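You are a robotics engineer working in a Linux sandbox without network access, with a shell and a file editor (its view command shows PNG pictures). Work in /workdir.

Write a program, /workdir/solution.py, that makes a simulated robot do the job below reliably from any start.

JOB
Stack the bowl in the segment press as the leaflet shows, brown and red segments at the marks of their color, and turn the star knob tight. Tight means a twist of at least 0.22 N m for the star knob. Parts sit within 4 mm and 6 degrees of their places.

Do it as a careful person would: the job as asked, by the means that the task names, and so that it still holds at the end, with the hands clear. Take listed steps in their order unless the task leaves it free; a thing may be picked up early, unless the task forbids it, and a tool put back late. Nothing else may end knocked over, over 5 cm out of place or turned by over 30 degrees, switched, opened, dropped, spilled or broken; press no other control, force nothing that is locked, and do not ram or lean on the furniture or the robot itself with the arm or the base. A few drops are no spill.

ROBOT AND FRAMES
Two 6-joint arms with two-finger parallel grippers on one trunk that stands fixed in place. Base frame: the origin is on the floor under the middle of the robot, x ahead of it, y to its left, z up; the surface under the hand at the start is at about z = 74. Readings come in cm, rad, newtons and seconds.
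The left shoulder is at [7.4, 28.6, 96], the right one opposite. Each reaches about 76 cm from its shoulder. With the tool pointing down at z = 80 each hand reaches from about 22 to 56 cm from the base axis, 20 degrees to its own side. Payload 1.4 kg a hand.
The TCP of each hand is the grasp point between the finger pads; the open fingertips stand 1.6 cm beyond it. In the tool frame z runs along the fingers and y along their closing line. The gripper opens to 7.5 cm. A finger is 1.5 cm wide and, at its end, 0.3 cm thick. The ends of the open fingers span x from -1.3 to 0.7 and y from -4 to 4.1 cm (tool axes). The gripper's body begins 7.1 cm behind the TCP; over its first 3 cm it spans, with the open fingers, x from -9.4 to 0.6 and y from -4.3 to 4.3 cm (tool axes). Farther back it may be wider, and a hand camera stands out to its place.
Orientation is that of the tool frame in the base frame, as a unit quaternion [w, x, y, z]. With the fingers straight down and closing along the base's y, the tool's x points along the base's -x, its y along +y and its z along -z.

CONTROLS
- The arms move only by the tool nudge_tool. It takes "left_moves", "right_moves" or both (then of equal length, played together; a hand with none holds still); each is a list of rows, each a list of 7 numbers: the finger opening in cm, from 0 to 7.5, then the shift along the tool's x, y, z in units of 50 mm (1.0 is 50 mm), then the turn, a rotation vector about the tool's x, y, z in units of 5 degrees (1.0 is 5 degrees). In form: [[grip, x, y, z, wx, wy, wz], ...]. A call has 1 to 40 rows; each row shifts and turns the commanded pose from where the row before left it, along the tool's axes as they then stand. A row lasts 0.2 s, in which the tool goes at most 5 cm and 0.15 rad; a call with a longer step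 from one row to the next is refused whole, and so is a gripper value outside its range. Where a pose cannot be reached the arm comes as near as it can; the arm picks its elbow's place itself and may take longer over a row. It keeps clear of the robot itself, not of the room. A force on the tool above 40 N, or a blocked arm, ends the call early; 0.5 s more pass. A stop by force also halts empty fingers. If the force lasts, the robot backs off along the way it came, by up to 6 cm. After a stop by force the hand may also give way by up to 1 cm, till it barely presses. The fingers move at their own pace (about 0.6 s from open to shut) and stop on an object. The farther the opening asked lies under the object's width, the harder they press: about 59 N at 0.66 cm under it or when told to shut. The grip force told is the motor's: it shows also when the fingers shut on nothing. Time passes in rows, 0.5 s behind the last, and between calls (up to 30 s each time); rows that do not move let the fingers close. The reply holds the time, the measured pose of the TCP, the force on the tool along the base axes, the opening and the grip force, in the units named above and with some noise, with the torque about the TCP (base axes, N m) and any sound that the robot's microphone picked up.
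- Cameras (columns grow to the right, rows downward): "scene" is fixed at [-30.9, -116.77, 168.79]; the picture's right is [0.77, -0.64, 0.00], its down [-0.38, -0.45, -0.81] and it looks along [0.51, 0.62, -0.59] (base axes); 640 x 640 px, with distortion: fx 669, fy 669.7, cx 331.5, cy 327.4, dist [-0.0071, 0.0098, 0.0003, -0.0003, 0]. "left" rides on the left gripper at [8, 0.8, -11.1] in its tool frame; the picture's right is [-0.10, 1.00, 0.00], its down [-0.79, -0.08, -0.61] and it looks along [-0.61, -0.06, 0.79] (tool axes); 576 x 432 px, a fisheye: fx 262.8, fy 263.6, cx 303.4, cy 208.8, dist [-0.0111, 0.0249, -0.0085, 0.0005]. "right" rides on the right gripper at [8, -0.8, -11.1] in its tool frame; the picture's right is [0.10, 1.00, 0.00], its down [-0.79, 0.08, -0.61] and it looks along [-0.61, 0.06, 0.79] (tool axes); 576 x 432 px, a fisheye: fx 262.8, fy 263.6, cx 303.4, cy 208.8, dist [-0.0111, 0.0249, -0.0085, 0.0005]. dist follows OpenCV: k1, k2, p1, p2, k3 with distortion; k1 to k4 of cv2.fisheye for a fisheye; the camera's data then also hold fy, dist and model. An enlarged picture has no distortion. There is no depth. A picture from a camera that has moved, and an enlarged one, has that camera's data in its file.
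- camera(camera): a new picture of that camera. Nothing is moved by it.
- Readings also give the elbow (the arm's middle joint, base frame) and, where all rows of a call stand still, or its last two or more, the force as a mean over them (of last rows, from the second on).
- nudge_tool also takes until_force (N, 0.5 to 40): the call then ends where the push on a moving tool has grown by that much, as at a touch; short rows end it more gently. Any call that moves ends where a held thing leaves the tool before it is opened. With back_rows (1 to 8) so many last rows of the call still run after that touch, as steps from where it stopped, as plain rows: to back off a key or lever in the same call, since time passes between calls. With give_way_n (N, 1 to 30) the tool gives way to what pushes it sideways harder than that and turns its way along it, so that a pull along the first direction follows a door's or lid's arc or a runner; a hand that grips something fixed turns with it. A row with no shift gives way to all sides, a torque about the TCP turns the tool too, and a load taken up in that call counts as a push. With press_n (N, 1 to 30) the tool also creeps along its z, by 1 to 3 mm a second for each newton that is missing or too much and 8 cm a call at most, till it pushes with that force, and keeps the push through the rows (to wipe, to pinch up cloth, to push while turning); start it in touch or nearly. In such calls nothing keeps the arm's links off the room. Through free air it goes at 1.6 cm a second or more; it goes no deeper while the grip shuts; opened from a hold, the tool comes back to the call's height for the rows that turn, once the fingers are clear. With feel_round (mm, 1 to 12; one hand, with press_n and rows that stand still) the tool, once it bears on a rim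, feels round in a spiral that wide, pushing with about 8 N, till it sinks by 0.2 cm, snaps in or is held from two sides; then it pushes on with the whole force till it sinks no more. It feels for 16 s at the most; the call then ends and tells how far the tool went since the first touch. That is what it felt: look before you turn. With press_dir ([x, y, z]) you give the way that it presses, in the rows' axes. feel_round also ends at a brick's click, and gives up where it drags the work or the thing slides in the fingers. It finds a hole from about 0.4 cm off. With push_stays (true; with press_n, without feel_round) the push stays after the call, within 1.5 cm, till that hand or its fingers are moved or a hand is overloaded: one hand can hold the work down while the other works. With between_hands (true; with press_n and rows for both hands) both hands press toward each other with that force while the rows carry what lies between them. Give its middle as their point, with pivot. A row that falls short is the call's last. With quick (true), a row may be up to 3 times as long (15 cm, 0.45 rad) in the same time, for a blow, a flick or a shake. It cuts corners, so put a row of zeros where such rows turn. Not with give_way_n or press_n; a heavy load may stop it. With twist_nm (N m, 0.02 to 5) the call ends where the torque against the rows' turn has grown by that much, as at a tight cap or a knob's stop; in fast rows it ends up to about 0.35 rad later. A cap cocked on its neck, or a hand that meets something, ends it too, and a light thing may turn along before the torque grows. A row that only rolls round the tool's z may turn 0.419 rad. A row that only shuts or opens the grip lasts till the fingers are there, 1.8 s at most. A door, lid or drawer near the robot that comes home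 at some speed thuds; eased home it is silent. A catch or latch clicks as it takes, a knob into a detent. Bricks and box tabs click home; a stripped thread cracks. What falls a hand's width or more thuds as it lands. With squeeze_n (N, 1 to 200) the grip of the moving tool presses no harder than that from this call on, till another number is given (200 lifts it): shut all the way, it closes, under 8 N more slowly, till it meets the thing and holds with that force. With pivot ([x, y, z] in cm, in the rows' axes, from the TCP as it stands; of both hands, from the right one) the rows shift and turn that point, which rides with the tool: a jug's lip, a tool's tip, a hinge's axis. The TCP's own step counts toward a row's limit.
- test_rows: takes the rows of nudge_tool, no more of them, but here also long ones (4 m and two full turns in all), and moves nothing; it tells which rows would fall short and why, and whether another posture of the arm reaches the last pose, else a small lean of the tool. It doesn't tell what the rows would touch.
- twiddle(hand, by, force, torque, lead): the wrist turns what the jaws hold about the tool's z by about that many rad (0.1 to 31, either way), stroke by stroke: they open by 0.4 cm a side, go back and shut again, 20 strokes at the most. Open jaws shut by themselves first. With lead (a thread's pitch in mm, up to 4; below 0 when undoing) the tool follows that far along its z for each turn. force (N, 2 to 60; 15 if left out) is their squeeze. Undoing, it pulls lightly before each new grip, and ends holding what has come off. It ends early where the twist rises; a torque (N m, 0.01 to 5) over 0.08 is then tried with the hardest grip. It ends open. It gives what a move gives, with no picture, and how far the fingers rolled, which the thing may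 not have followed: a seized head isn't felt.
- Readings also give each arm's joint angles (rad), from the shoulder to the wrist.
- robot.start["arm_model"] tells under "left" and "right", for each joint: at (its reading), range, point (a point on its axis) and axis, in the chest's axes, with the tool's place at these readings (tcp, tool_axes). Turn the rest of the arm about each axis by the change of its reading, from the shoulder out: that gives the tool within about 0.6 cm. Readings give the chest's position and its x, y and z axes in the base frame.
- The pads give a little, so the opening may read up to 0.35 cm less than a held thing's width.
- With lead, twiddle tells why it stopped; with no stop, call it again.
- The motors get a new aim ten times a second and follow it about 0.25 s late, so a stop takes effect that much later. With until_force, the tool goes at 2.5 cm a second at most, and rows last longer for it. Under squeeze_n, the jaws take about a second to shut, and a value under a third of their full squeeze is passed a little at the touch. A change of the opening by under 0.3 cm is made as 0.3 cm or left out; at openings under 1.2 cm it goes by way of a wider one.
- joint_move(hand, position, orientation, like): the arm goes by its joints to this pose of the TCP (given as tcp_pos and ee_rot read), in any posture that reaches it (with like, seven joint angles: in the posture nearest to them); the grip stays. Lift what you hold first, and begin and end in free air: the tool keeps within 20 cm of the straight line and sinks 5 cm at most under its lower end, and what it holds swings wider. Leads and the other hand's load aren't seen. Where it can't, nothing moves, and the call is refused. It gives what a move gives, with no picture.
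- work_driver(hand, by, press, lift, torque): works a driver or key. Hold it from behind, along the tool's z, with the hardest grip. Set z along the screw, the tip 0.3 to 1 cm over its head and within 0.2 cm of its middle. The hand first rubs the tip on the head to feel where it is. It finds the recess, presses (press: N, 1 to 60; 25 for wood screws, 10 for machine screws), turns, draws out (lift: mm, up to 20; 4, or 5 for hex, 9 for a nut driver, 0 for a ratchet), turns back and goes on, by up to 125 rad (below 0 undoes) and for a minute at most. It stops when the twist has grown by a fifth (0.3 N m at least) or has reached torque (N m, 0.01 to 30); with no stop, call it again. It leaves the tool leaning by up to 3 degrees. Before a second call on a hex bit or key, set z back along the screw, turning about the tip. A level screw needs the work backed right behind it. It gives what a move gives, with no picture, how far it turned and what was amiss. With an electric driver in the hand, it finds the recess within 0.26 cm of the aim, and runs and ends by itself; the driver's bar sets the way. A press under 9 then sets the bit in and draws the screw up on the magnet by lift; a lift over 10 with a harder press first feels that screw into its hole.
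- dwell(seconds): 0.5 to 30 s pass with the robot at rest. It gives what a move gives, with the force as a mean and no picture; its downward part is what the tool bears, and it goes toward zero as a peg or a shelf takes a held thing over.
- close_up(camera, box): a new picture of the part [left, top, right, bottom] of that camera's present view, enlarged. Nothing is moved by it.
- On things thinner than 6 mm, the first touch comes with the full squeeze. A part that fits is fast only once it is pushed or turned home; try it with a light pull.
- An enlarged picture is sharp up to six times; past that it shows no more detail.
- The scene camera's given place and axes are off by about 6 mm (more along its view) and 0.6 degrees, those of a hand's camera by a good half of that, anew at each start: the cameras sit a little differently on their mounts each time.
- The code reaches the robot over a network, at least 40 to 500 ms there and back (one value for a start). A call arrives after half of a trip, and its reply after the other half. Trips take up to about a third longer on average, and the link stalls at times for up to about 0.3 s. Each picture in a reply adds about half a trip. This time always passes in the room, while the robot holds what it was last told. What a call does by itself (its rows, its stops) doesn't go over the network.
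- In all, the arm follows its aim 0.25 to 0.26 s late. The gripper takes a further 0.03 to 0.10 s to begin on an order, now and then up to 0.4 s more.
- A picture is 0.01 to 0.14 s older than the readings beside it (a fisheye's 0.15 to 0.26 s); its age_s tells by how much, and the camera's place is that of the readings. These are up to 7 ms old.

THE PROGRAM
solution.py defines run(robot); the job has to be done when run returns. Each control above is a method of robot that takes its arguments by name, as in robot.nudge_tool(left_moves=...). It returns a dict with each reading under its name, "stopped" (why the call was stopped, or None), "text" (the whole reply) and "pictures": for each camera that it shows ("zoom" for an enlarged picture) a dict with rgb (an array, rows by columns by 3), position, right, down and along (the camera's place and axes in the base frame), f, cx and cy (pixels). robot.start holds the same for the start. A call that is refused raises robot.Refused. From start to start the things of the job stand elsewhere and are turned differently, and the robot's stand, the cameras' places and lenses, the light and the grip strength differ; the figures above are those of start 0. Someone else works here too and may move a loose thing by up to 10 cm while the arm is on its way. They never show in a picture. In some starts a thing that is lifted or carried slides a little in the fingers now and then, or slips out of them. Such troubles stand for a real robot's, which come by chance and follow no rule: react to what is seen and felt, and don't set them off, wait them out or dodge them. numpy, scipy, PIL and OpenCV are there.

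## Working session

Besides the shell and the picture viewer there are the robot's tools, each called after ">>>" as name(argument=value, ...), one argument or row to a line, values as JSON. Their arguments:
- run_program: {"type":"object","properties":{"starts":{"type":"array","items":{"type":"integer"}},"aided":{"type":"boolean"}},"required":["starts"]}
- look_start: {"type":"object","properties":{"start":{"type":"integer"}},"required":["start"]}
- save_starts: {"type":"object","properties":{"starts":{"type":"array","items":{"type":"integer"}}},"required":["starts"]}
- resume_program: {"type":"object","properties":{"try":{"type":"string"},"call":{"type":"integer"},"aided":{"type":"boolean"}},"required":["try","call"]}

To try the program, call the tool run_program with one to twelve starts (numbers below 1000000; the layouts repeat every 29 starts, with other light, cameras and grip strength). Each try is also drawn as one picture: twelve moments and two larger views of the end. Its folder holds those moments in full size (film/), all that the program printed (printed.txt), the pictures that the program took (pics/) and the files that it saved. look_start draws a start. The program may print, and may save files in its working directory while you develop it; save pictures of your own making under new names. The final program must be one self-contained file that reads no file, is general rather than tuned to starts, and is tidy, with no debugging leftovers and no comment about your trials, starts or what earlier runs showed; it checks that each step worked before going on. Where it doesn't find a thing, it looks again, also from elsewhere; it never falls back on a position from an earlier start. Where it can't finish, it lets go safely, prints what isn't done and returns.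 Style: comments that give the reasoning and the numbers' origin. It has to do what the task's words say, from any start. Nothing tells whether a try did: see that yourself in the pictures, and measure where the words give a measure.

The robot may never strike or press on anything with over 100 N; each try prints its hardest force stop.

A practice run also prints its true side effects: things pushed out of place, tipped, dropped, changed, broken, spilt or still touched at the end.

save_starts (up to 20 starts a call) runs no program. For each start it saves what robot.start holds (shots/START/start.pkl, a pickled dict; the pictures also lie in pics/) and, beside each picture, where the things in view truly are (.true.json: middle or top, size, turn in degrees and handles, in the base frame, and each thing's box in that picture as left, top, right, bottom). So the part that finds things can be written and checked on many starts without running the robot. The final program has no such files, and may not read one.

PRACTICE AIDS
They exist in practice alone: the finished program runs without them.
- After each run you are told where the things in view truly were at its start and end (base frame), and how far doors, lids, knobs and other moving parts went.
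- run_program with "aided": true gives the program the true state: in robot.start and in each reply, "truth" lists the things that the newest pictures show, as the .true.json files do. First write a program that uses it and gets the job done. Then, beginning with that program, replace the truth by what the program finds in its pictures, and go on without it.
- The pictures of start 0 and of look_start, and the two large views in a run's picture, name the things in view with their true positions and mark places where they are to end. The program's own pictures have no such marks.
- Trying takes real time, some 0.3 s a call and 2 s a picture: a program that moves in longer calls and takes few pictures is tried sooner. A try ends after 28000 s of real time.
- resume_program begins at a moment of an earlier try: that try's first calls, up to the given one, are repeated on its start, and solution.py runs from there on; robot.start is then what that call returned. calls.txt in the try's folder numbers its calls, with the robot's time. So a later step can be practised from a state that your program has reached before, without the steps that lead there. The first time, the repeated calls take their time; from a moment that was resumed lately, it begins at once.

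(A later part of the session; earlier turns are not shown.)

```bash
cd /workdir/dev; cat src/80_job.py
```

```text
# ---------------------------------------------------------------------------------------------
# The job: carrying the parts to their seats in the leaflet's order, and turning the knob.
# ---------------------------------------------------------------------------------------------
SQUEEZE = 50  # N; at half of that, a segment that touches a rim turns between the pads
ROLL = 1.85  # the wrist rolls by 2.06 either way
KNOB_GRIP = pose(DOWN, 1.45 * Z)  # the fingertips reach to the underside of the lobes


def leaflet():
    """The seats, step by step. Heights add up from the parts' own; a ring meets the spider's step at its rim.

    The knob's seat is where it stands on the start of the thread.
    """
    pockets = [Seat(kind, FLOOR, 6.69, angle, DIVIDER_TOP)
               for kind, angle in zip([PADAUK, MAPLE, WALNUT, MAPLE] * 3, POCKETS)]
    rings = [[Seat(kind, 4.8 + 1.9 * level, rim=5.75 + 1.93 * level)] for level, kind in enumerate(RINGS)]
    return [pockets[::2], pockets[1::2], [Seat(SPIDER, 3.3, angle=60 * DEG)], *rings,
            [Seat(DISC, 10.6)], [Seat(WASHER, 13.6)], [Seat(KNOB, 15.6)]]


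class Slipped(Exception):
    """The part has left the fingers."""


class Job(Lookout):
    def __init__(self, robot):
        super().__init__(robot)
        self.steps, self.tight = leaflet(), False

    def open_seats(self):
        """The empty seats of the first step that is not done."""
        return next(filter(None, ([seat for seat in step if seat.thing is None] for step in self.steps)), [])

    def work(self):
        for _ in range(100):  # 19 parts, some of which are carried twice or need a second attempt
            if self.open_seats():
                self.carry(self.choose(self.open_seats()))
            elif self.tighten(self.steps[-1][0]):
                return
        raise Stuck("too many attempts failed")

    def finish(self):
        """Put down what is still held, and take the hands away."""
        for arm in self.arms:
            if arm.load:
                self.set_aside(arm.load)
        for arm in self.arms:
            self.travel(arm, self.overhead(arm, 55 * DEG))

    def undone(self):
        missing = collections.Counter(seat.kind.name for step in self.steps for seat in step if seat.thing is None)
        return [f"{count} x {name} not in the press" for name, count in missing.items()] + \
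            ["the star knob is not tight"] * (not self.tight)

    # ----- Choosing and taking a part -----

    def choose(self, seats):
        """The cheapest carry that serves these seats. If there is none, the parts are looked at anew."""
        room = self.room
        wanted = [t for t in room.things if t.seat is None and any(seat.kind is t.kind for seat in seats)]
        for attempt in range(4):
            for thing in room.things:
                if attempt and thing in wanted and not thing.lost:
                    self.review(thing)
                if thing.lost and (thing in wanted or thing.pose is not None) and (attempt or not thing.hunted):
                    self.hunt(thing, attempt > 1)
                    thing.hunted = thing.lost
            plan = self.best_plan([thing for thing in wanted if not thing.lost], seats)
            if plan:
                return plan
            if wanted[0].kind in RINGS and not wanted[0].lost:
                self.draw_nearer(wanted[0])
        raise Stuck(f"no way was found to bring a {wanted[0].kind.name} to the press")

    def best_plan(self, things, seats):
        """A part that lies loose on the press goes first; parts that have given trouble go last."""
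        def distance(thing):
            return norm((thing.pose - self.room.press)[:2, 3])

        things, plans = [thing for thing in things if distance(thing) < 9.5] or things, []
        for effort in range(4):
            for thing in sorted(things, key=lambda thing: distance(thing) + 20 * thing.failures):
                plans.append(Plan(self.room, thing, self.seats_for(thing, seats), effort))
                if effort and plans[-1].cost < np.inf:
                    break
            best = min(plans, key=lambda plan: plan.cost + 3 * plan.thing.failures, default=None)
            if best and best.cost < (np.inf if effort else 1.7 * CARRY_COST):
                return best
        return None

    def seats_for(self, thing, seats):
        loose = [t.body for t in self.room.things if t.seat is None and not t.lost and t is not thing]
        return [seat for seat in seats if seat.kind is thing.kind
                and all(apart((seat.kind.solids, self.room.press @ seat.pose), body, 0.1) > -0.1 for body in loose)]

    def draw_nearer(self, ring):
        """Hook a ring that lies too far off to be gripped, and draw it over the board toward the arm."""
        arm = self.nearest_arm(ring.pose[:3, 3])
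        if norm((ring.pose[:3, 3] - arm.foot)[:2]) < 55:  # then distance is not what hinders
            return
        tool, pull = hook_for(self.room, arm, ring)
        if tool is not None and self.travel(arm, arm.joints_for(shift(Z * HOVER) @ tool)):
            self.observe(arm, arm.look_round(), ring)
            tool, pull = hook_for(self.room, arm, ring)
            say("HOOK", tool is not None and tool[:3, 3], tool is not None and tool[:3, 2], pull)
        if tool is not None and not ring.lost and self.travel(arm, arm.joints_for(shift(Z * HOVER) @ tool)):
            if not arm.glide(tool, 0.25, free=False) and not arm.glide(shift(pull) @ tool, 0.15, free=False):
                ring.pose = shift(pull - unit(pull)) @ ring.pose  # the fingers meet its wall after about 1 cm
            arm.glide(shift(Z * HOVER) @ arm.tool)

    def carry(self, plan):
        arm, thing = plan.arm, plan.thing
        try:
            if self.pick(plan):
                self.deliver(plan)
        except Slipped:
            thing.pose, thing.lost, arm.load = arm.tool @ inverse(plan.grip), True, None
            arm.set_grip(plan.pinch.width + plan.spare(plan.seat)[0])
            arm.glide(shift(Z * 2) @ arm.tool)

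    def pick(self, plan):
        """Take the thing as planned and lift it. Returns whether the fingers closed on it."""
        arm, thing, kind, width = plan.arm, plan.thing, plan.thing.kind, plan.pinch.width
        thing.failures += 1
        thing.spurned.append(thing.pose @ plan.grip)
        arm.grip = width + plan.spare()[0]
        for _ in range(3):
            expected = thing.pose @ plan.grip
            if not self.travel(arm, arm.joints_for(shift(approach(kind, thing.pose, expected)) @ expected)):
                return False
            self.observe(arm, arm.look_round(), thing)
            plan.obstacles, tool = self.room.obstacles(thing), thing.pose @ plan.grip
            miss = gap(expected, tool)
            if thing.lost or norm(miss[3:]) > 0.3 or not plan.is_clear(arm, thing.pose, plan.grip, width):
                thing.failures -= 0.7
                thing.spurned.pop()
                return False
            if norm(miss[:3]) < 1.2:
                break
        away, lift = approach(kind, thing.pose, tool), self.room.lift(thing)
        stopped = arm.glide(shift(2.5 * unit(away)) @ tool, still=0, free=False) or arm.glide(shift(0.25 * Z) @ tool)
        if not stopped:
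            arm.settle(tool, 0.12)
            grip = inverse(thing.pose) @ arm.tool
            # Closing centres the part.
            plan.grip = grip @ shift(Y * carry(inverse(grip) @ plan.grip, Z * TIP)[1])
            arm.set_grip(0.0, squeeze_n=SQUEEZE)
        if stopped or not self.holds(plan):
            arm.set_grip(width + plan.spare()[0])
            arm.glide(shift(away) @ arm.tool)
            return False
        arm.load = plan
        arm.glide(shift(Z * lift) @ arm.tool, free=lift == HOVER)
        return True

    def holds(self, plan):
        return max(plan.pinch.width - 0.9, 0.2) < plan.arm.opening < plan.pinch.width + 0.7

    def inspect(self, plan, doubt):
        """Make sure that the part is still held, and see how. Returns the picture."""
        if plan.arm.interrupted:
            plan.arm.set_grip(0.0)
        if not self.holds(plan):
            raise Slipped
        view = plan.arm.look_round()
        self.see_held(view, plan, doubt)
        return view

    # ----- Carrying it, and putting it down on the board -----

    def deliver(self, plan):
        """Bring the held part to where it is to go. If the grip will not do for that, plan anew with it."""
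        arm, aside, sought = plan.arm, False, False
        for _ in range(7):
            self.inspect(plan, -1)
            tool = self.release_pose(plan)
            if aside or not plan.is_clear(arm, tool @ inverse(plan.grip), plan.grip, plan.pinch.width, plan.seat):
                if not self.replan(plan, aside):
                    break
                tool = self.release_pose(plan)
            above = shift(Z * (plan.seat.arrival if plan.seat else HOVER)) @ tool
            q = arm.joints_for(above)
            arrived = self.travel(arm, q if arm.leeway(q) > 0.03 else arm.nearest(above, arm.joints))
            if arrived and plan.seat and not sought and self.see_press(arm, arm.look_round(), plan.thing) is None:
                sought, aside = self.study_press(arm, 2), False  # it has been moved
            elif arrived and (self.insert(plan) if plan.seat else self.lay_down(plan)):
                return
            else:
                aside = not arm.interrupted
        self.set_aside(plan)

    def release_pose(self, plan):
        """The tool's pose for letting go, with the grip as it truly is."""
        kind = plan.thing.kind
        if plan.seat:
            return kind.like(self.room.press @ plan.seat.pose, plan.tool @ inverse(plan.grip)) @ plan.grip
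        T = plan.target
        return shift(Z * (BOARD + kind.drop(T) - T[2, 3])) @ kind.like(T, plan.tool @ inverse(plan.grip)) @ plan.grip

    def replan(self, plan, aside):
        seats = self.seats_for(plan.thing, self.open_seats())
        for effort in range(3):
            other = Plan(self.room, plan.thing, seats, effort, plan, aside)
            if other.cost < np.inf:
                plan.seat, plan.tool, plan.target, plan.effort = other.seat, other.tool, other.target, effort
                return True
        return False

    def let_go(self, plan, away):
        """Open as widely as there is room for, since the hand sways by some mm as it starts to rise, and leave."""
        arm, bodies = plan.arm, self.room.bodies()

        def closeness(opening):
            return sum(np.exp(-4 * apart((hand(opening, arm.side), arm.tool), body, 1.5)) for body in bodies)

        arm.load = None
        arm.set_grip(min(np.minimum(plan.pinch.width + np.array([0.7, 1.3, 1.9, 2.5]), 7.5), key=closeness))
        arm.glide(shift(away) @ arm.tool, free=False)

    def lay_down(self, plan):
        arm, thing, kind = plan.arm, plan.thing, plan.thing.kind
        self.observe(arm, self.inspect(plan, 0.05), held=thing)
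        arm.glide(shift(Z * (BOARD + kind.drop(thing.pose) - thing.pose[2, 3])) @ arm.tool, 0.25, free=False)
        T = arm.tool @ inverse(plan.grip)
        R = turn_onto(T[:3, :3] @ kind.nearest_rest(T)[0], -Z) @ T[:3, :3]
        T = pose(R, [*T[:2, 3], BOARD + kind.drop(R)])
        self.let_go(plan, approach(kind, T, arm.tool))
        thing.pose, thing.failures, thing.spurned = T, min(thing.failures, 0.5), []
        self.observe(arm, arm.look_round(), thing)
        return True

    def set_aside(self, plan):
        """Put the part on a free spot, tilted as it is; failing that, on whatever is under it."""
        arm, thing, kind = plan.arm, plan.thing, plan.thing.kind
        T, plan.obstacles = arm.tool @ inverse(plan.grip), self.room.obstacles(thing)
        for spot, yaw in itertools.product(self.room.free_spots(thing), wrap(POCKETS)):
            tool = pose(turn(Z * yaw) @ T[:3, :3], spot + Z * kind.drop(T)) @ plan.grip
            if plan.is_clear(arm, tool @ inverse(plan.grip), plan.grip, plan.pinch.width) and \
                    self.travel(arm, arm.joints_for(shift(Z * HOVER) @ tool)):
                break
        T = arm.tool @ inverse(plan.grip)
        arm.glide(shift(Z * (BOARD + kind.drop(T) - T[2, 3])) @ arm.tool, 0.2, free=False, until_force=20)
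        self.let_go(plan, Z * HOVER)
        thing.lost = True

    # ----- Putting it into the press -----

    def sight(self, plan, doubt=0.2):
        """From one picture: the grip, and the pose that the part is to have in its seat."""
        arm, thing = plan.arm, plan.thing
        press = self.see_press(arm, self.inspect(plan, doubt), thing)
        thing.pose = arm.tool @ inverse(plan.grip)
        return thing.kind.like((self.room.press if press is None else press) @ plan.seat.pose, thing.pose)

    def steer(self, plan, goal, **options):
        """A small move of the held part toward a pose, judged at the middle of its underside."""
        point = carry(plan.arm.tool @ inverse(plan.grip), -Z * plan.thing.kind.half)
        return plan.arm.correct(goal @ plan.grip, point=point, **options)

    def miss(self, plan, goal):
        """The step that would bring the middle of the held part's underside to where a pose has it."""
        below = shift(-Z * plan.thing.kind.half)
        return gap(plan.arm.tool @ inverse(plan.grip) @ below, goal @ below)

    def height(self, plan, target):
        return (inverse(target) @ plan.arm.tool @ inverse(plan.grip))[2, 3]

    def line_up(self, plan, target, offset):
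        """Come down to the gate in short steps, so that most joints keep their way while errors are taken out."""
        up = plan.seat.gate
        plan.arm.glide(shift(Z * (up + 1.0) + offset) @ target @ plan.grip)
        for height in (0.6, 0.25, 0, 0, 0, 0, None):
            target = self.sight(plan)
            miss = self.miss(plan, shift(offset) @ target @ shift(Z * up))
            say("gate", miss * MM)
            if height is None or norm(miss[:2]) < plan.seat.play and norm(miss[3:]) < 0.03 and miss[2] > -0.45:
                break
            if not self.steer(plan, shift(offset) @ target @ shift(Z * (up + height))) and not height:
                break
        return target

    def enter(self, plan, target, offset):
        """Go down past the rim. Returns the seat's pose as seen anew, and whether the part went in.

        The arm presses with 15 N for each cm that it is held back, so it is led by half a cm at the most. Where
        the part stands on the rim, it is led sideways too, further each time, until friction lets it slide in.
        """
        end, stalls = max(plan.seat.gate - 1.3, 0), 0
        while stalls < 4 and self.height(plan, target) > end + 0.12:
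            before, lead = self.height(plan, target), 0.25 if stalls else 0.5
            goal = shift(offset) @ target @ shift(Z * max(before - lead, end - 0.08))
            self.steer(plan, goal, pace=0.12, free=False)
            say("  step", self.miss(plan, target @ shift(Z * end)) * MM, plan.arm.force)
            if self.height(plan, target) > before - 0.1:
                stalls, target = stalls + 1, self.sight(plan)
                miss = self.miss(plan, target)
                offset = offset + 1.3 * miss[:3] * [1, 1, 0]
                offset *= min(1, 0.4 / max(norm(offset), 1e-6))
                say("  stall", miss * MM, offset * 10)
                if norm(miss[3:]) > 0.1 or -miss[2] < end + 0.25:
                    break
            else:
                offset = 0.5 * offset
        target = self.sight(plan)
        say("down", self.miss(plan, target @ shift(Z * end)) * MM)
        return target, self.height(plan, target) < end + (0.45 if end else 0.25)

    def insert(self, plan):
        """Put the held part into its seat and let go. Returns False if it is still held, over the seat."""
        arm, thing, kind, seat = plan.arm, plan.thing, plan.thing.kind, plan.seat
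        if (arm.tool @ inverse(plan.grip))[2, 2] < 0:  # either side will do, but heights count along the part's z
            plan.grip = spin(X * np.pi) @ plan.grip
        for attempt in range(5):
            if kind is KNOB:  # once it is on the thread, turning it back would turn the press
                self.wind(arm, plan.grip, seat.pose[2, 3] + seat.arrival, 30 * DEG - ROLL, 1)
            offset = polar(0.08 * (attempt > 1), 2.1 * attempt)
            target = self.line_up(plan, self.sight(plan, 0.03 - 0.1 * attempt), offset)
            target, entered = self.enter(plan, target, offset)
            if entered and (kind is not KNOB or self.start_thread(plan)):
                break
            arm.glide(shift(Z * (seat.arrival - self.height(plan, target))) @ arm.tool)
        else:
            return False
        if kind is KNOB:
            self.let_go(plan, 0 * Z)
            thing.seat, seat.thing = inverse(self.room.press) @ thing.pose, thing
            return True
        while self.height(plan, target) > 0.15:
            before = self.height(plan, target)
            arm.glide(shift(Z * (0.5 if before > 1 else -0.08)) @ target @ plan.grip, 0.2, free=False)
            if self.height(plan, target) > before - 0.15:
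                break
        if seat.gate > 1.3:
            target = self.sight(plan)
            say("seat", gap(thing.pose, target) * MM, arm.force)
        self.let_go(plan, Z * max(HOVER, approach(kind, target, arm.tool)[2]))
        thing.pose = target
        self.confirm(arm, thing, seat)
        return True

    def confirm(self, arm, thing, seat):
        """Count a part as seated if a picture shows it well within the 4 mm and 6 degrees allowed."""
        point, share = thing.pose[:3, 3], 0.8 if thing.failures < 2 else 0.92
        for _ in itertools.chain([None], self.visit(arm, point, 20, 3)):
            view = arm.look_round()
            fit, miss = self.sits(arm, view, thing, seat)
            say("LEFT", thing.kind.name, miss * MM, fit.match, fit.count)
            notefit("left", view, thing.kind.name, fit)
            if fit.match > 0.5 and norm(miss[:3]) < share * 0.4 and norm(miss[3:]) < share * 6 * DEG:
                thing.seat, seat.thing = thing.kind.like(seat.pose, inverse(self.room.press) @ fit.pose), thing
                return
            if fit.match > 0.7:  # plainly askew, so it is to be picked up again
                thing.pose = fit.pose
                return
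        thing.lost = True

    # ----- The star knob -----

    def roll(self, arm):
        """How far the hand is rolled clockwise from the way in which its arm points at the press."""
        return wrap(np.arctan2(*(self.room.press[:3, 3] - arm.foot)[1::-1]) - yaw_of(arm.tool[:3, :3] @ DOWN))

    def wind(self, arm, grip, height, roll, pace, **options):
        """Take the hand round the rod to that roll, as if it held the knob with its middle at that height."""
        yaw, angle = yaw_of(arm.tool @ inverse(grip)), roll - self.roll(arm)
        place = self.room.press[:3, 3] + Z * height
        return arm.trace([pose(turn(Z * (yaw - part)), place) @ grip
                          for part in np.linspace(0, angle, int(abs(angle) / 0.15) + 2)[1:]], pace, **options)

    def start_thread(self, plan):
        """Turn the held knob forward under a light push. Returns whether it is then seen or felt to be on the rod."""
        arm = plan.arm
        self.wind(arm, plan.grip, plan.seat.pose[2, 3] - 0.15, ROLL, 0.6, free=False, twist_nm=0.2)
        miss = self.miss(plan, self.sight(plan))
        say("thread", miss * MM)
        if norm(miss[:2]) < 0.17 and miss[2] > -0.15:
            return True
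        before = arm.tool
        arm.glide(shift(Z * 0.8) @ before, 0.15, free=False)  # a pull of 12 N at the most
        say("pull", gap(before, arm.tool) * MM)
        return arm.tool[2, 3] < before[2, 3] + 0.4

    def tighten(self, seat):
        """Run the knob down in light, quick strokes, and tighten it in a firm, slow one. Returns whether it is tight.

        Stops on torque leave out the joints' friction, so one at 0.35 N m is safely over the 0.22 asked for.
        """
        thing, press = seat.thing, self.room.press
        arm = min(self.arms, key=lambda arm: norm(arm.foot - press[:3, 3]))
        height, snug = seat.pose[2, 3] - 0.4, False  # half way down the thread's free length
        tool = pose(turn(Z * np.arctan2(*(press[:3, 3] - arm.foot)[1::-1])), press[:3, 3] + Z * height) @ KNOB_GRIP
        arm.set_grip(6.2)
        if norm((arm.tool - tool)[:3, 3]) > 1.5:
            if not self.travel(arm, arm.nearest(shift(Z * 3.5) @ tool, self.overhead(arm, 0))) or arm.glide(tool):
                return False
        for _ in range(24):
            self.wind(arm, KNOB_GRIP, height, -0.8 if snug else 30 * DEG - ROLL, 1)
            seen = self.see_knob(arm, thing)
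            if seen:  # with two lobes on each pad, it neither turns as they close nor rolls out from between them
                askew = wrap(yaw_of(arm.tool) - yaw_of(thing.pose), 60 * DEG)
                self.wind(arm, KNOB_GRIP, height, self.roll(arm) + askew, 0.5)
            self.wind(arm, KNOB_GRIP, height, self.roll(arm), 0.3)
            arm.set_grip(0.0, squeeze_n=40 if snug else 12)
            if not 2.6 < arm.opening < 5.2:
                thing.lost, thing.seat, seat.thing = True, None, None
            elif snug:
                stopped = self.wind(arm, KNOB_GRIP, height - 0.1, self.roll(arm) + 0.45, 0.09, free=False, twist_nm=0.35)
                self.tight, snug = "torque" in (stopped or ""), False
            else:
                snug = bool(self.wind(arm, KNOB_GRIP, height - 0.1, ROLL, 0.7, free=False, twist_nm=0.15))
            say("stroke", thing.seat is not None and thing.seat[:3, 3] * 10, seen, snug, self.tight, arm.opening)
            arm.set_grip(6.2)
            if self.tight or thing.lost:
                break
        arm.glide(shift(Z * 3.5) @ arm.tool, free=False)
        if self.tight and self.see_knob(arm, thing) and thing.seat[2, 3] > height:
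            self.tight = False
            raise Stuck("the star knob has jammed before it reached the washer")
        say("knob at", thing.seat is not None and thing.seat[:3, 3] * 10)
        return self.tight


def run(robot):
    job = Job(robot)
    try:
        try:
            job.prepare()
            job.work()
        finally:
            job.finish()
    except (Stuck, robot.Refused) as reason:
        print("Stopped:", reason)
    for item in job.undone():
        print("Not done:", item)
```

```bash
cd /workdir/dev; cat src/70_sight.py
```

```text
# ---------------------------------------------------------------------------------------------
# Keeping track of the press and the parts with the hands' cameras.
# ---------------------------------------------------------------------------------------------
DOWN = np.diag([-1.0, 1, -1])  # fingers straight down, camera toward the robot


class Stuck(Exception):
    """The job cannot go on."""


class Lookout:
    def __init__(self, robot):
        self.arms = left, right = [Arm(robot, side) for side in ("left", "right")]
        left.other, right.other = right, left
        self.room, self.gauge = Room(self.arms), Gauge(self.arms)
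        self.random = np.random.default_rng(0)

    def overhead(self, arm, bearing):
        """Joint angles from which the camera sees a third of the table; bearing counts outward."""
        bearing *= np.sign(arm.foot[1])
        R = turn(Z * bearing) @ turn(-Y * 12 * DEG) @ DOWN
        return arm.joints_for(pose(R, arm.foot * [1, 1, 0] + polar(16, bearing, 113) - R @ arm.mount[:3, 3]))

    def travel(self, arm, goal, pace=0.7):
        """Go to joint angles by a clear way, with the other arm parked. Returns whether the arm got there."""
        for mover, q in ((arm.other, self.overhead(arm.other, 55 * DEG)), (arm, goal)):
            if mover is arm or np.abs(mover.joints - q).max() > 0.2:
                self.leave_rod(mover)
                way, roomy = self.room.route(mover, q)
                if way is None or mover.follow(way, pace if roomy else 0.4):
                    return False
        return True

    def leave_rod(self, arm):
        """Fingers that stand close by the rod first rise along it; they would catch it as they open or swing."""
        if self.room.ground is not None:
            tip = carry(inverse(self.room.press) @ arm.tool, Z * TIP)
            if norm(tip[:2]) < 6.5 and tip[2] < ROD_TOP + 1:
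                arm.glide(shift(Z * (ROD_TOP + 2 - tip[2])) @ arm.tool, 0.45, still=0, free=False)

    def vantages(self, arm, point, distance):
        """Joint angles from which the camera sees a point from about that far, the best first."""
        count, random = 3000, self.random
        toward = np.arctan2(*(point - arm.foot)[1::-1])
        sights = np.array([polar(np.sin(slant), way, -np.cos(slant)) for slant, way in zip(
            random.uniform(0, 62 * DEG, count), toward + random.normal(0, 0.6, count))])
        ranges = distance * random.uniform(0.85, 1.9, count)
        seen = arm.mount[:3, :3] @ unit([0, -0.5, 1])  # the point is to show well clear of the fingers
        tools = np.tile(np.eye(4), (count, 1, 1))
        for T, sight, roll, far in zip(tools, sights, random.uniform(-2, 2, count), ranges):
            R = turn(Z * (toward + roll)) @ DOWN
            T[:3, :3] = turn_onto(R @ seen, sight) @ R
            T[:3, 3] = point - far * sight - T[:3, :3] @ arm.mount[:3, 3]
        joints = arm.joints_for(tools)
        costs = 3 * np.abs(ranges / distance - 1) + 1.5 * (1 + sights[:, 2]) + 0.2 * np.abs(joints[:, 5])
        obstacles = self.room.obstacles(arm.load and arm.load.thing)
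        for number in np.argsort(np.where(arm.leeway(joints) > 0.12, costs, np.inf)):
            if arm.leeway(joints[number]) > 0.12 and \
                    self.room.clearance(arm, joints[number], 3, obstacles, 3.5, arm.load, 3.5) >= 3.5:
                yield joints[number]

    def visit(self, arm, point, distance, count):
        """Take the arm to several vantages that differ from each other, pausing at each."""
        visited = []
        for q in self.vantages(arm, point, distance):
            if all(norm((q - old) * [3, 2, 2, 1.5, 2, 1]) > 1.3 for old in visited) and self.travel(arm, q):
                visited.append(q)
                yield
                if len(visited) == count:
                    return

    def tiles(self, arm):
        """Six pictures that cover what the arm can see of the table, each with the readings it was taken at."""
        views = []
        for bearing in (45, 0, -45):
            if self.travel(arm, self.overhead(arm, bearing * DEG), pace=1):
                views += [arm.window([left, -1.0], [left + 1.2, 0.2]) for left in (-1.15, -0.05)]
        return views

    def prepare(self):
        """Raise the hands, find the press, calibrate both arms on it, and map the board."""
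        room = self.room
        for arm in self.arms:
            if arm.tool[2, 3] < 98:
                arm.glide(shift(Z * (98 - arm.tool[2, 3])) @ arm.tool, 0.5)
        views = []
        for arm in self.arms:
            arm.set_grip(3.5)
            if self.travel(arm, self.overhead(arm, -20 * DEG)):
                for _ in range(3):
                    if arm.find_mount() or not self.travel(arm, arm.joints + [0.15, 0, 0, 0, 0, 0]):
                        break
            arm.grip = 0.0  # shut fingers hide the least
            views += self.tiles(arm)
        self.locate_press(views)
        for view in views:
            view.pose = view.arm.camera_at(*view.readings)
        room.ground = Ground(views, room.press[:3, 3])
        for arm in self.arms:
            arm.grey[:] = room.ground.grey([view for view in views if view.arm is arm])
        room.ground.trim(views)
        for kind, count in STOCK.items():
            fits = discover(views, kind, room.bodies(), room.ground)[:count]
            room.things += [Thing(kind, fit.pose) for fit in fits]
            room.things += [Thing(kind, None) for _ in range(count - len(fits))]

    def locate_press(self, views):
        """Try the likeliest places of the press from close by.

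        Until the arms are calibrated, views from different postures disagree by up to 15 cm; so each pair of
        tiles makes its own guess.
        """
        guesses = [guess_press(pair, [42, 0], 55) for pair in zip(views[::2], views[1::2])]
        for score, guess in sorted(guesses, key=lambda entry: -entry[0]):
            if score > 0.3:
                self.room.press = guess
                self.gauge.forget_press(guess)
                near, far = sorted(self.arms, key=lambda arm: norm(arm.foot - guess[:3, 3]))
                if self.study_press(near, 4):
                    self.study_press(far, 4)
                    return
        raise Stuck("the press was not found")

    def study_press(self, arm, count):
        """Look at the whole press from several sides, widely at first. Returns whether it was seen."""
        room, seen = self.room, 0
        seated = [(thing.kind.solids, thing.seat) for thing in room.things if thing.seat is not None]
        for _ in self.visit(arm, room.press[:3, 3] + 3 * Z, 33, count + 3):
            centre, reach = room.press[:3, 3], 6 if seen else 14
            view = arm.look([centre + 17 * Z] + [centre + polar(9 + reach, angle) for angle in POCKETS[::3]])
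            fit = find_press(view, centre, reach, seated)
            if fit.match > 0.5:
                self.gauge.update(arm, view, fit)
                room.move_press(self.gauge.press)
                seen += 1
            if seen == count:
                break
        return seen > 0

    def see_press(self, arm, view, held=None):
        """The press's pose in a picture taken close over it, or None."""
        room = self.room
        hiders = [t.body for t in room.things if not t.lost and t is not held] + ([held.body] if held else [])
        spread = [0.6, 0.6, 0.6, 0.012, 0.012, 0.03]
        fit = fit_edges(view, PRESS, room.press, spread, 12, hiders)
        if fit.match < 0.6:
            others = [fit_edges(view, PRESS, T, spread, 12, hiders)
                      for T in slide_onto_edges(view, PRESS, room.press, 2, hiders)]
            fit = max([fit] + others, key=lambda fit: fit.match)
        if fit.match < 0.42 or fit.count < 100:
            return None
        self.gauge.update(arm, view, fit)
        room.move_press(self.gauge.press)
        return fit.pose

    def see_held(self, view, plan, doubt):
        """Take the grip from a picture. The pads square the part, but it may slide and turn between them.

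        Close over the press, marks and shadows pass for the part's edges. So a new grip is believed only if it
        fits better by doubt than the known one does.
        """
        arm, kind = plan.arm, plan.thing.kind
        guess, R = arm.tool @ inverse(plan.grip), arm.tool[:3, :3]
        lever = guess[:3, 3] - carry(arm.tool, Z * (TIP - 0.6))
        mix = np.block([[R, np.cross(R.T, lever).T], [np.zeros((3, 3)), R]])
        square = 0.15 if plan.pinch.cost >= 6 else 0.04
        spread = mix @ np.diag(np.square([0.4, 0.15, 0.4, square, 0.2, square])) @ mix.T
        # The fingers hide only what lies behind them, and the part is partly before them.
        fingers = [(Solids(finger_solids(arm.opening + 0.1)), arm.tool)]
        view.blind, blind = np.zeros_like(view.blind), view.blind
        best = kept = fit_edges(view, kind.shape, guess, [0.015] * 3 + [0.004] * 3, 3, fingers)
        if kept.match + doubt < 0.85:
            best = fit_edges(view, kind.shape, guess, spread, 12, fingers)
        if max(best.match, kept.match + doubt) < 0.65:
            tilted = [nudged(guess, mix @ [0, 0, 0, 0, angle, 0]) for angle in (-0.5, -0.25, 0, 0.25, 0.5)]
            starts = [T for start in tilted for T in slide_onto_edges(view, kind.shape, start, 1.2, fingers, 2)]
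            others = [fit_edges(view, kind.shape, T, spread, 12, fingers) for T in starts]
            best = max([best] + others, key=lambda other: other.match + 0.04 * (other is best))
        view.blind = blind
        if best.match <= max(kept.match + doubt, 0.35):
            best, kept.pose = kept, guess
        plan.thing.pose = kind.like(best.pose, guess)
        plan.grip = inverse(plan.thing.pose) @ arm.tool
        return best

    def sits(self, arm, view, thing, seat):
        """A fit of a part at its seat, and its step from there.

        It is taken to lie flat, within the seat's play of about 1 mm, unless standing on a rim with one side
        explains the picture far better; marks and shadows alone let a free fit gain up to 0.2.
        """
        kind, press = thing.kind, self.see_press(arm, view)
        press = self.room.press if press is None else press
        T, others = kind.like(press @ seat.pose, thing.pose), self.room.bodies(thing)
        spread = [0.08, 0.08, 0.03 + 0.1 * (seat.gate > 2.5 or kind in RINGS), 0.01, 0.01, 0.03]
        flat, tilt = fit_edges(view, kind.shape, T, spread, 6, others), 0.55 / kind.radius
        cocked = [fit_edges(view, kind.shape, nudged(T, np.r_[0.4 * Z, polar(tilt, way)]),
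                            [0.25] * 3 + [0.6 * tilt] * 2 + [0.08], 8, others) for way in POCKETS[::3]]
        fit = max([flat] + cocked, key=lambda fit: fit.match + 0.24 * (fit is flat))
        return fit, gap(fit.pose, kind.like(T, fit.pose))

    def see_knob(self, arm, thing):
        """Find how the knob is turned and how far it has gone down the rod. Returns whether it was seen."""
        view = arm.look_round()
        press = self.see_press(arm, view)
        press = self.room.press if press is None else press
        fit = max((fit_edges(view, KNOB.shape, press @ pose(turn(Z * yaw), Z * (ROD_TOP + up)),
                             [0.05, 0.05, 0.4, 0.02, 0.02, 0.3], 10)
                   for yaw in np.arange(0, 60, 15) * DEG for up in (0.3, 0.7, 1.2)), key=lambda fit: fit.match)
        if fit.match > 0.45:
            thing.seat = inverse(press) @ fit.pose
            thing.pose = self.room.press @ thing.seat
        return fit.match > 0.45

    def refit(self, view, thing, careful):
        """Fit a resting thing near its last pose, and failing that in any pose."""
        kind, room, point = thing.kind, self.room, thing.pose[:3, 3]

        def leans(fit):
            return kind.nearest_rest(fit.pose)[1] > 0.1

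        fit = search(view, kind, point, 1.8, room.bodies(thing), room.ground, [thing.pose])
        if fit.score < (0.75 if careful else 0.55) or careful and leans(fit):
            other = search(view, kind, point, 2.5, room.bodies(thing), room.ground)
            fit = other if other.score - 0.08 * leans(other) > fit.score - 0.08 * leans(fit) + 0.03 else fit
        return fit

    def observe(self, arm, view, target=None, held=None):
        """Bring the loose things near the hand up to date, and find those that are not where they were."""
        room = self.room
        near = [t for t in room.things if t.seat is None and not t.lost and t is not held
                and norm(t.pose[:3, 3] - arm.tool[:3, 3]) < 14 + t.kind.radius]
        for thing in sorted(near, key=lambda t: t is not target):
            shape, hiders = thing.kind.shape, in_line(view, thing.pose[:3, 3], thing.kind.radius, room.bodies(thing))
            whole = len(shape.visible(carry(inverse(thing.pose), view.eye))[0])
            if thing is target or len(Outline(view, shape, thing.pose, hiders, 9999)) > 0.8 * whole:
                fit = self.refit(view, thing, thing is target)
                thing.lost = fit.score < 0.45
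                if thing is target and fit.score > 0.65 and room.ground.bears(thing.kind, fit.pose):
                    self.gauge.level(arm, view, fit, room.ground.level(fit.pose[:3, 3]) + thing.kind.drop(fit.pose))
                    room.move_press(self.gauge.press)
                if fit.score > 0.65 or (thing is target and not thing.lost):
                    thing.pose = thing.kind.like(fit.pose, thing.pose)
        self.recover([view])

    def recover(self, views, anywhere=False):
        """Give what the views show besides the known things to the lost ones."""
        for kind in STOCK:
            lost = [t for t in self.room.things if t.lost and t.kind is kind]
            if lost:
                for fit in discover(views, kind, self.room.bodies(), self.room.ground, 0.6, anywhere)[:len(lost)]:
                    thing = min(lost, key=lambda t: np.inf if t.pose is None else norm((t.pose - fit.pose)[:3, 3]))
                    thing.pose, thing.lost, thing.hunted = fit.pose, False, False
                    lost.remove(thing)

    def nearest_arm(self, point):
        arm = min(self.arms, key=lambda arm: norm(arm.foot - point))
        arm.grip = 0.0  # shut fingers hide the least
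        return arm

    def review(self, thing):
        """Look at a thing from close by."""
        arm = self.nearest_arm(thing.pose[:3, 3])
        for _ in self.visit(arm, thing.pose[:3, 3], 19, 1):
            self.observe(arm, arm.look_at(thing.pose[:3, 3], thing.kind.radius + 6), thing)

    def comb(self, thing, point, count):
        """Look for a lost thing round a point, from so many sides. Returns whether it was found."""
        arm = self.nearest_arm(point)
        for _ in self.visit(arm, point, 30, count):
            view = arm.look_at(point, 15)
            for anywhere in (False, norm(point - self.room.press[:3, 3]) < 22):
                self.recover([view], anywhere)
            if not thing.lost:
                return True
        return False

    def hunt(self, thing, thorough):
        """Look for a lost thing round its last place, then over the whole table: from high up, or piece by piece."""
        if thing.pose is not None and self.comb(thing, np.r_[thing.pose[:2, 3], BOARD], 3):
            return
        if thorough:
            spots = [[x, y, 0] for y in range(-42, 43, 21) for x in (-14, 10)]
            any(self.comb(thing, spot, 1) for spot in carry(self.room.ground.pose, spots))
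        for arm in self.arms:
            if thing.lost:
                arm.grip = 0.0
                views = self.tiles(arm)
                for anywhere in (False, True):
                    self.recover(views, anywhere)
```

```bash
cd /workdir/dev; cat src/55_room.py src/60_plan.py
```

```text
# ---------------------------------------------------------------------------------------------
# What stands where, and ways through it.
# ---------------------------------------------------------------------------------------------
FIXED = np.eye(4)
HOVER = 4.5  # from this much higher, the hand's camera sees a part past the fingertips
TABLE_TOP = Solids([box(-20, 130, -130, 130, TABLE - 10, TABLE)])
# The shelf that carries the arms, the mast behind it, and the two turrets.
TRUNK = Solids([box(-8, 16.4, -44, 44, 78, 85.8), box(-10, 1, -6, 6, 85, 180),
                *(prism_corners(regular(6.5, 8), 85, 101) + [6, y, 0] for y in (-30, 30))])
# Until the table has been seen, the hands keep above the press's rod and before the leaflet.
UNSEEN = Solids([box(16, 130, -130, 130, TABLE, 92.5), box(60, 130, -130, 130, 92, 102)])
# Behind the board stand a tray and the leaflet, which leans back by 22 degrees.
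BEHIND = Solids([[[x, y, z] for y in (-60, 60) for x, z in ((-0.3, 2.5), (8.5, 26), (40, 26), (40, 2.5))]])


class Thing:
    """A part and where it was last seen. One that sits in the press has a seat, its pose on the press."""

    def __init__(self, kind, T):
        self.kind, self.pose, self.seat = kind, T, None
        self.lost, self.hunted, self.failures = T is None, False, 0
        self.spurned = []  # the tool's poses in attempts to pick it up from where it lies

    @property
    def body(self):
        return self.kind.solids, self.pose


def raised(arm, q, height):
    T = arm.tool_at(q)
    return q if T[2, 3] > height else arm.nearest(shift(Z * (height - T[2, 3])) @ T, q)


def over(arm, start, goal, free):
    """The lowest way that goes up, across and down, if there is one."""
    if free(start, goal):
        return [goal]
    for height in (85, 88, 92, 96, 100, 105):
        up, down = raised(arm, start, height), raised(arm, goal, height)
        for way in ([up, goal], [down, goal], [up, down, goal]):
            if all(free(a, b) for a, b in zip([start] + way, way)):
                return way
    return None


def around(arm, start, goal, free):
    """A way found by growing a tree of short legs from each end until the two see each other."""
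    random, trees = np.random.default_rng(0), [[[start]], [[goal]]]
    for attempt in range(240):
        tree, opposite = trees[attempt % 2], trees[1 - attempt % 2]
        way = tree[random.integers(len(tree))]
        q = way[-1] + random.normal(size=6) * [0.2, 0.15, 0.2, 0.3, 0.2, 0.5] * random.uniform(0.3, 1.5)
        q = raised(arm, q, arm.tool_at(way[-1])[2, 3])
        if arm.leeway(q) > 0.04 and free(way[-1], q):
            tree.append(way + [q])
            nearest = min(opposite, key=lambda other_way: norm(other_way[-1] - q))
            if free(q, nearest[-1]):
                first, second = (nearest, tree[-1]) if attempt % 2 else (tree[-1], nearest)
                return first[1:] + second[::-1]
    return None


class Room:
    def __init__(self, arms):
        self.arms, self.things, self.press, self.ground = arms, [], None, None

    def move_press(self, T):
        self.press = T
        for thing in self.things:
            if thing.seat is not None:
                thing.pose = T @ thing.seat

    def bodies(self, but=None):
        for arm in self.arms:
            if arm.load:
                arm.load.thing.pose = arm.tool @ inverse(arm.load.grip)
        return [(PRESS.solids, self.press)] + [t.body for t in self.things if t is not but and not t.lost]

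    def lift(self, thing):
        """How far a part is raised before it is carried off; one that may be round the rod has to clear it."""
        over_rod = BOARD + ROD_TOP + 1.2 - thing.pose[2, 3] + thing.kind.drop(thing.pose)
        return max(HOVER, over_rod) if norm((thing.pose - self.press)[:2, 3]) < 0.7 * thing.kind.radius else HOVER

    def obstacles(self, but=None):
        if self.ground is None:
            return [(TRUNK, FIXED), (UNSEEN, FIXED)]
        ground = self.ground
        # A part that lies behind the board shows that there is room for it.
        back = 0 if but is None else carry(inverse(ground.pose), but.pose[:3, 3])[0] + 3
        behind = ground.pose @ shift(X * max(ground.half[0], back))
        return [(ground.solids, ground.pose), *self.bodies(but), (TABLE_TOP, FIXED), (TRUNK, FIXED), (BEHIND, behind)]

    def clearance(self, arm, q, opening, obstacles, most, held=None, enough=-np.inf):
        """The least distance of the arm, and of what it holds, from the obstacles; it stops under enough."""
        tool, balls, gripper = arm.tool_at(q), arm.chain.balls(q) + arm.errors[6:9], hand(opening, arm.side)
        movers = [(gripper, tool)] + ([(held.thing.kind.solids, tool @ inverse(held.grip))] if held else [])
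        for solids, T in obstacles:
            if solids.radius > 9:
                most = min(most, solids.distance(carry(inverse(T), balls)).min() - 4.5)
            for mover in movers:
                most = apart((solids, T), mover, most)
            if most < enough:
                return most
        # The robot guards its body by the commanded pose, which leads the read one by the joints' lag.
        return apart((TRUNK, FIXED), (gripper, arm.chain.forward(q - arm.errors[:6])), most + 0.6) - 0.6

    def route(self, arm, goal):
        """A list of joint angles that ends with the goal, or None, and whether there is room to go fast.

        The arm cuts corners by about 1 cm, and things are known to 1 cm. So it keeps 2.2 cm away where it can,
        and gains distance as it leaves a tight place; along the press's rod it cannot.
        """
        held, start = arm.load, arm.joints
        opening = arm.opening if held else max(arm.opening, arm.grip)
        obstacles = self.obstacles(held and held.thing) + [(hand(arm.other.opening, arm.other.side), arm.other.tool)]
        ends = [(arm.tool_at(q)[:3, 3], self.clearance(arm, q, opening, obstacles, 2.2, held)) for q in (start, goal)]

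        def free(a, b, margin, gain, loss):
            count = int(np.abs(b - a) @ [50, 50, 45, 25, 20, 13] / 2.5) + 2
            for t in sorted(np.linspace(0, 1, count), key=lambda t: (7.7 * t + 0.15) % 1):
                q = a + t * (b - a)
                place = arm.tool_at(q)[:3, 3]
                need = min(margin, *(least * (1 - loss) - 0.15 + gain * norm(place - end) for end, least in ends))
                if self.clearance(arm, q, opening, obstacles, margin, held, need) < need:
                    return False
            return True

        roomy, narrow, tight = (functools.partial(free, margin=margin, gain=gain, loss=loss)
                                for margin, gain, loss in ((2.2, 0.2, 0), (2.2, 0.05, 0.25), (1.0, 0.02, 0.6)))
        for finder, test in ((over, roomy), (over, narrow), (around, roomy), (around, narrow), (over, tight),
                             (around, tight)):
            way = finder(arm, start, goal, test)
            if way:
                return way, test is roomy
        return None, False

    def free_spots(self, thing, count=14):
        """Places on the board, spread out, at which a part can be put down."""
        ground, radius = self.ground, thing.kind.radius
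        spots = carry(ground.pose, [[x, y, 0] for x in np.arange(-18, 18, 1.5) for y in np.arange(-42, 42, 1.5)])
        room = np.minimum(PRESS.solids.distance(carry(inverse(self.press), spots + Z)), 2 - ground.outside(spots))
        for solids, T in self.bodies(thing)[1:]:
            room = np.minimum(room, np.linalg.norm((spots - T[:3, 3])[:, :2], axis=1) - 0.9 * solids.radius)
        room -= radius
        reach = np.sort([np.linalg.norm((spots - arm.foot)[:, :2], axis=1) for arm in self.arms], 0)
        # Roomy places that both arms reach come first.
        merit = np.minimum(room, 4.5) - 0.1 * np.maximum(reach[1] - 45, 0) - 0.2 * np.maximum(reach[0] - 42, 0)
        merit[(room < 1.2) | (ground.outside(spots) > -0.6 * radius - 1.5)] = -np.inf
        chosen = []
        while len(chosen) < count and merit.max() > -np.inf:
            chosen.append(spots[merit.argmax()])
            merit[np.linalg.norm(spots - chosen[-1], axis=1) < 6] = -np.inf
        return chosen
# ---------------------------------------------------------------------------------------------
# Planning grips. A part may have to be put down on its way, to be turned over or to change hands.
# ---------------------------------------------------------------------------------------------
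ANGLES = 72  # directions from which the fingers come, round the closing line
CARRY_COST = 10


class Seat:
    """A place in the press. A part arrives at the height arrival over it, and is last aimed at the height gate."""

    def __init__(self, kind, bottom, radius=0.0, angle=0.0, rim=ROD_TOP):
        self.kind, self.thing = kind, None
        self.pose = spin(Z * angle) @ shift([radius, 0, bottom + kind.half])
        self.gate = rim - bottom + 0.35
        self.play = 0.15 if kind in RINGS else 0.05
        self.arrival = HOVER if radius else ROD_TOP - bottom + 1.6


@functools.lru_cache(maxsize=None)
def grips_of(kind, pinch):
    """The tool's poses in the part's frame by way round and angle, and whether only the pads touch it there."""
    point, closing = np.array(pinch.point), np.array(pinch.closing)
    first = unit(np.cross(closing, np.cross(-Z if abs(closing[2]) < 0.9 else X, closing)))
    grips, fair = np.zeros((2, ANGLES, 4, 4)), np.zeros((2, ANGLES), bool)
    for side, angle in np.ndindex(2, ANGLES):
        y, z = closing * (1 - 2 * side), turn(closing * angle * 2 * np.pi / ANGLES) @ first
        grips[side, angle] = grip = pose(np.array([np.cross(y, z), y, z]).T, point + (pinch.depth - TIP) * z)
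        fair[side, angle] = all(apart((hand(pinch.width + wider, "left"), grip), (kind.solids, FIXED), 1) > 0.05
                                for wider in (0.3, 1.8))
    return grips, fair


def skewed(pinch):
    """Pinches that meet the faces 13 degrees askew. They hold well enough to bring a part to a better place."""
    closing = np.array(pinch.closing)
    across = np.cross(closing, Z if abs(closing[2]) < 0.9 else X)
    return [pinch._replace(closing=tuple(turn(13 * DEG * axis) @ closing), width=pinch.width + 0.4, cost=pinch.cost + 6)
            for axis in (across, -across, np.cross(across, closing), np.cross(closing, across))]


def approach(kind, T, tool):
    """The shift from a grip to where the fingers are clear of the part: upward, but along the pads."""
    way = unit(Z - tool[2, 1] * tool[:3, 1])
    top = (carry(T, kind.shape.corners) @ way).max()
    return way * max(HOVER, top - carry(tool, Z * TIP) @ way + 2.0)


def posture_costs(arms, tools, lift, floor):
    """What speaks against each tool pose, for each arm: lean, and joints near their ends there or a lift higher."""
    costs = np.full((len(arms), *tools.shape[:-2]), np.inf, np.float32)
    extremes = np.array([[-0.47, 0, TIP], [0.62, 0, TIP], [-9.4, 0, -5.5], [9.8, 0, -11], [8.2, 0, -9.3]])
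    lowest = (tools[..., 2, :3] @ extremes.T).min(-1) + tools[..., 2, 3]
    fair = (tools[..., 2, 2] < -np.cos(63 * DEG)) & (lowest > floor + 0.1)
    low = tools[fair]
    lean = np.arccos(np.minimum(-low[:, 2, 2], 1))
    for arm, cost in zip(arms, costs):
        if len(low) and np.linalg.norm(low[:, :2, 3] - arm.foot[:2], axis=1).min() < 74:
            leeway = arm.leeway(arm.joints_for(np.array([low, shift(Z * lift) @ low]))).min(0)
            strain = 2.5 * (lean / (30 * DEG)) ** 2 + 4 * np.maximum(1 - leeway / 0.25, 0)
            cost[fair] = np.where(leeway > 0.06, strain, np.inf)
    return costs


def hook_for(room, arm, ring):
    """A tool pose with the shut fingertips in a ring's hole, the deeper the better, and a free pull toward the arm.

    A ring that leans on the board's edge comes level as it is drawn up, so the pull then sinks.
    """
    kind, centre, obstacles = ring.kind, ring.pose[:3, 3], room.obstacles(ring)
    outward, axis = np.arctan2(*(centre - arm.foot)[1::-1]), ring.pose[:3, 2] / ring.pose[2, 2]
    rim = centre[2] + kind.half + axis @ polar(0.7 * kind.radius, outward)  # the top of the near wall

    def is_free(pull):
        return room.ground.level(centre + 1.5 * pull) < rim - kind.half and all(
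            apart((kind.solids, shift(share * pull) @ ring.pose), body, 1) > 0.5
            for share in (0.3, 0.65, 1) for body in room.bodies(ring))

    def is_clear(tool, way, bodies):
        joints = arm.joints_for(np.array([shift(share * way) @ tool for share in np.linspace(0, 1, 5)]))
        return arm.leeway(joints).min() > 0.05 and all(room.clearance(arm, q, 0, bodies, 0.3) >= 0.3 for q in joints)

    pulls = list(filter(is_free, (-polar(9, outward + swing * DEG) for swing in (0, 20, -20, 40, -40))))
    for depth, lean, roll, beyond, pull in itertools.product(
            (1.3, 1.0, 0.7), range(30, 61, 3), (90, -90, 45, -45, 0), np.arange(-3, 2.1, 0.5), pulls):
        R = turn(Z * outward) @ turn(-Y * lean * DEG) @ turn(Z * roll * DEG) @ DOWN
        tool = pose(R, centre * [1, 1, 0] - beyond * unit(pull) + Z * (rim - depth) - R @ (TIP * Z))
        way = pull + Z * min(room.ground.level(centre + pull) + 0.9 + depth - rim, 0)
        if is_clear(tool, Z * HOVER, [ring.body] + obstacles) and is_clear(tool, way, obstacles):
            return tool, way
    return None, None


class Plan:
    """The first carry on the cheapest way of a thing to one of some seats; its cost is infinite if there is none.

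    Places are where it lies, the seats, and rests on free spots. Postures are costed for all of them at once; the
    slower test for collisions is made only along the way that seems best, until a way passes.
    effort 0 allows one carry only, 1 detours, 2 also skewed pinches and less room round the fingers, and 3 the
    pinches that give a poor hold.
    held is the plan by which the thing has been picked up already; with aside, it has to be put down first.
    """

    def __init__(self, room, thing, seats, effort, held=None, aside=False):
        self.room, self.thing, self.seats, self.effort, kind = room, thing, seats, effort, thing.kind
        self.obstacles, self.first = room.obstacles(thing), 1 + len(seats)
        self.pinches = [pinch for pinch in kind.pinches if pinch.cost < 10 or effort == 3]
        self.pinches += [other for pinch in self.pinches for other in skewed(pinch) if effort > 1 and pinch.cost < 6]
        if held:
            self.pinches.append(held.pinch._replace(point=tuple(carry(held.grip, Z * (TIP - held.pinch.depth))),
                                                    closing=tuple(held.grip[:3, 1])))
        grips, fair = map(np.array, zip(*(grips_of(kind, pinch) for pinch in self.pinches)))
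        self.grips = kind.symmetries @ grips[:, :, :, None]
        stands = [shift(spot) @ T for spot in room.free_spots(thing, 13 if effort == 1 else 8)
                  for T in orientations(kind, False, kind.stands)[::1 + (kind.folds == 1)]] if effort else []
        self.places = np.array([thing.pose] + [room.press @ seat.pose for seat in seats] + stands)
        lifts = [room.lift(thing)] + [seat.arrival for seat in seats] + [HOVER] * len(stands)
        costs = np.stack([posture_costs(room.arms, T @ self.grips, lift, BOARD if number else TABLE)
                          for number, (T, lift) in enumerate(zip(self.places, lifts))], 1)
        fair[-1] |= bool(held)
        costs += np.where(fair, np.array([pinch.cost / 2 for pinch in self.pinches])[:, None, None], np.inf)[..., None]
        for end in (thing.pose, room.press):  # short carries are better
            costs[:, self.first:].T[...] += 0.02 * np.linalg.norm((self.places - end)[self.first:, :2, 3], axis=1)[:, None]
        unfit = [pinch.cost >= 6 for pinch in self.pinches]  # for going into the press
        costs[:, 1:self.first, unfit[:-1] + [aside] if held else unfit] = np.inf
        tools = thing.pose @ self.grips
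        for T in thing.spurned:
            costs[:, 0, (np.abs(tools[..., :3, 1] @ T[:3, 1]) > 0.9) & (tools[..., :3, 2] @ T[:3, 2] > 0.9)] += 5
        if kind is KNOB:  # it is turned in the grip in which it arrives
            costs[:, 1:self.first, self.grips[..., 2, 2] > -0.995] = np.inf
        passed = set()
        if held:
            angle = int((grips[-1, 0, :, :3, 2] @ held.grip[:3, 2]).argmax())
            station = room.arms.index(held.arm), 0, len(self.pinches) - 1, 0, angle, 0
            costs[:, 0], costs[:, 1:self.first, -1, :, np.arange(ANGLES) != angle] = np.inf, np.inf
            costs[station] = 0
            passed.add(station)
        self.cost = np.inf
        self.choose(costs, passed)

    def choose(self, costs, passed):
        least = costs.min(-1)
        for _ in range(150):
            cost, stations = self.cheapest(least)
            stations = [(*station, int(costs[station].argmin())) for station in stations]
            doubtful = [station for station in stations if station not in passed]
            for arm, place, pinch, side, angle, symmetry in doubtful:
                # Neighbours of a grip that fails are likely to be tried next, so they are tested right away.
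                for step in sorted(range(-4, 5), key=abs):
                    station = arm, place, pinch, side, (angle + step) % ANGLES, symmetry
                    if station not in passed and costs[station] < np.inf:
                        if self.fits(station):
                            passed.add(station)
                            break
                        costs[station] = np.inf
                        least[station[:-1]] = costs[station[:-1]].min()
            if all(station in passed for station in stations):
                break
        if stations and all(station in passed for station in stations):
            pick, put = stations[:2]
            self.stations = stations
            self.cost, self.arm, self.pinch = cost, self.room.arms[pick[0]], self.pinches[pick[2]]
            self.grip, self.seat = self.grips[pick[2:]], self.seat_at(put[1])
            self.tool = self.places[put[1]] @ self.grips[put[2:]]  # where the part is to be let go
            self.target = self.tool @ inverse(self.grip)

    def cheapest(self, least):
        """The least total cost, and the stations on that way: (arm, place, pinch, way round, angle)."""
        first, slack = self.first, self.thing.kind.slack * ANGLES // 360
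        tilts = np.arange(-slack, slack + 1)
        puts = least.copy()
        for tilt in tilts:
            np.minimum(puts[:, first:], np.roll(least[:, first:], -tilt, -1) + 0.4 * abs(int(tilt)), puts[:, first:])
        to_go = np.full(len(self.places), np.inf, np.float32)
        for _ in range(4 if len(self.places) > first else 1):
            to_go[0], to_go[1:first] = np.inf, 0
            onward = puts + to_go[:, None, None, None]
            totals = least + onward.min(1, keepdims=True)
            to_go = CARRY_COST + totals.min((0, 2, 3, 4))
        place, stations = 0, []
        while to_go[0] < np.inf and not 0 < place < first:
            arm, pinch, side, angle = map(int, np.unravel_index(totals[:, place].argmin(), totals[:, place].shape))
            stations.append((arm, place, pinch, side, angle))
            place = int(onward[arm, :, pinch, side, angle].argmin())
            if place >= first:
                angles = (angle + tilts) % ANGLES
                angle = int(angles[(least[arm, place, pinch, side, angles] + 0.4 * np.abs(tilts)).argmin()])
            stations.append((arm, place, pinch, side, angle))
        return float(to_go[0]), stations

    def seat_at(self, place):
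        return self.seats[place - 1] if 0 < place < self.first else None

    def fits(self, station):
        arm, place, pinch = station[:3]
        return self.is_clear(self.room.arms[arm], self.places[place], self.grips[station[2:]],
                             self.pinches[pinch].width, self.seat_at(place))

    def spare(self, seat=None):
        """How much wider than the part the fingers open, and how far they keep from other things."""
        return (0.7, 0.08) if seat or self.effort > 1 else (1.8, 0.27)

    def is_clear(self, arm, T, grip, width, seat=None):
        """Whether the open hand can come to a grip of the part at T, and leave it."""
        tool, (wider, margin) = T @ grip, self.spare(seat)
        away = Z * seat.arrival if seat else approach(self.thing.kind, T, tool)
        for share in np.linspace(0, 1, int(norm(away) / 2) + 1):
            q, need = arm.joints_for(shift(share * away) @ tool), margin + 0.02 * share * norm(away)
            if arm.leeway(q) < 0.04 or self.room.clearance(arm, q, width + wider, self.obstacles, 1, None, need) < need:
                return False
        return True
```

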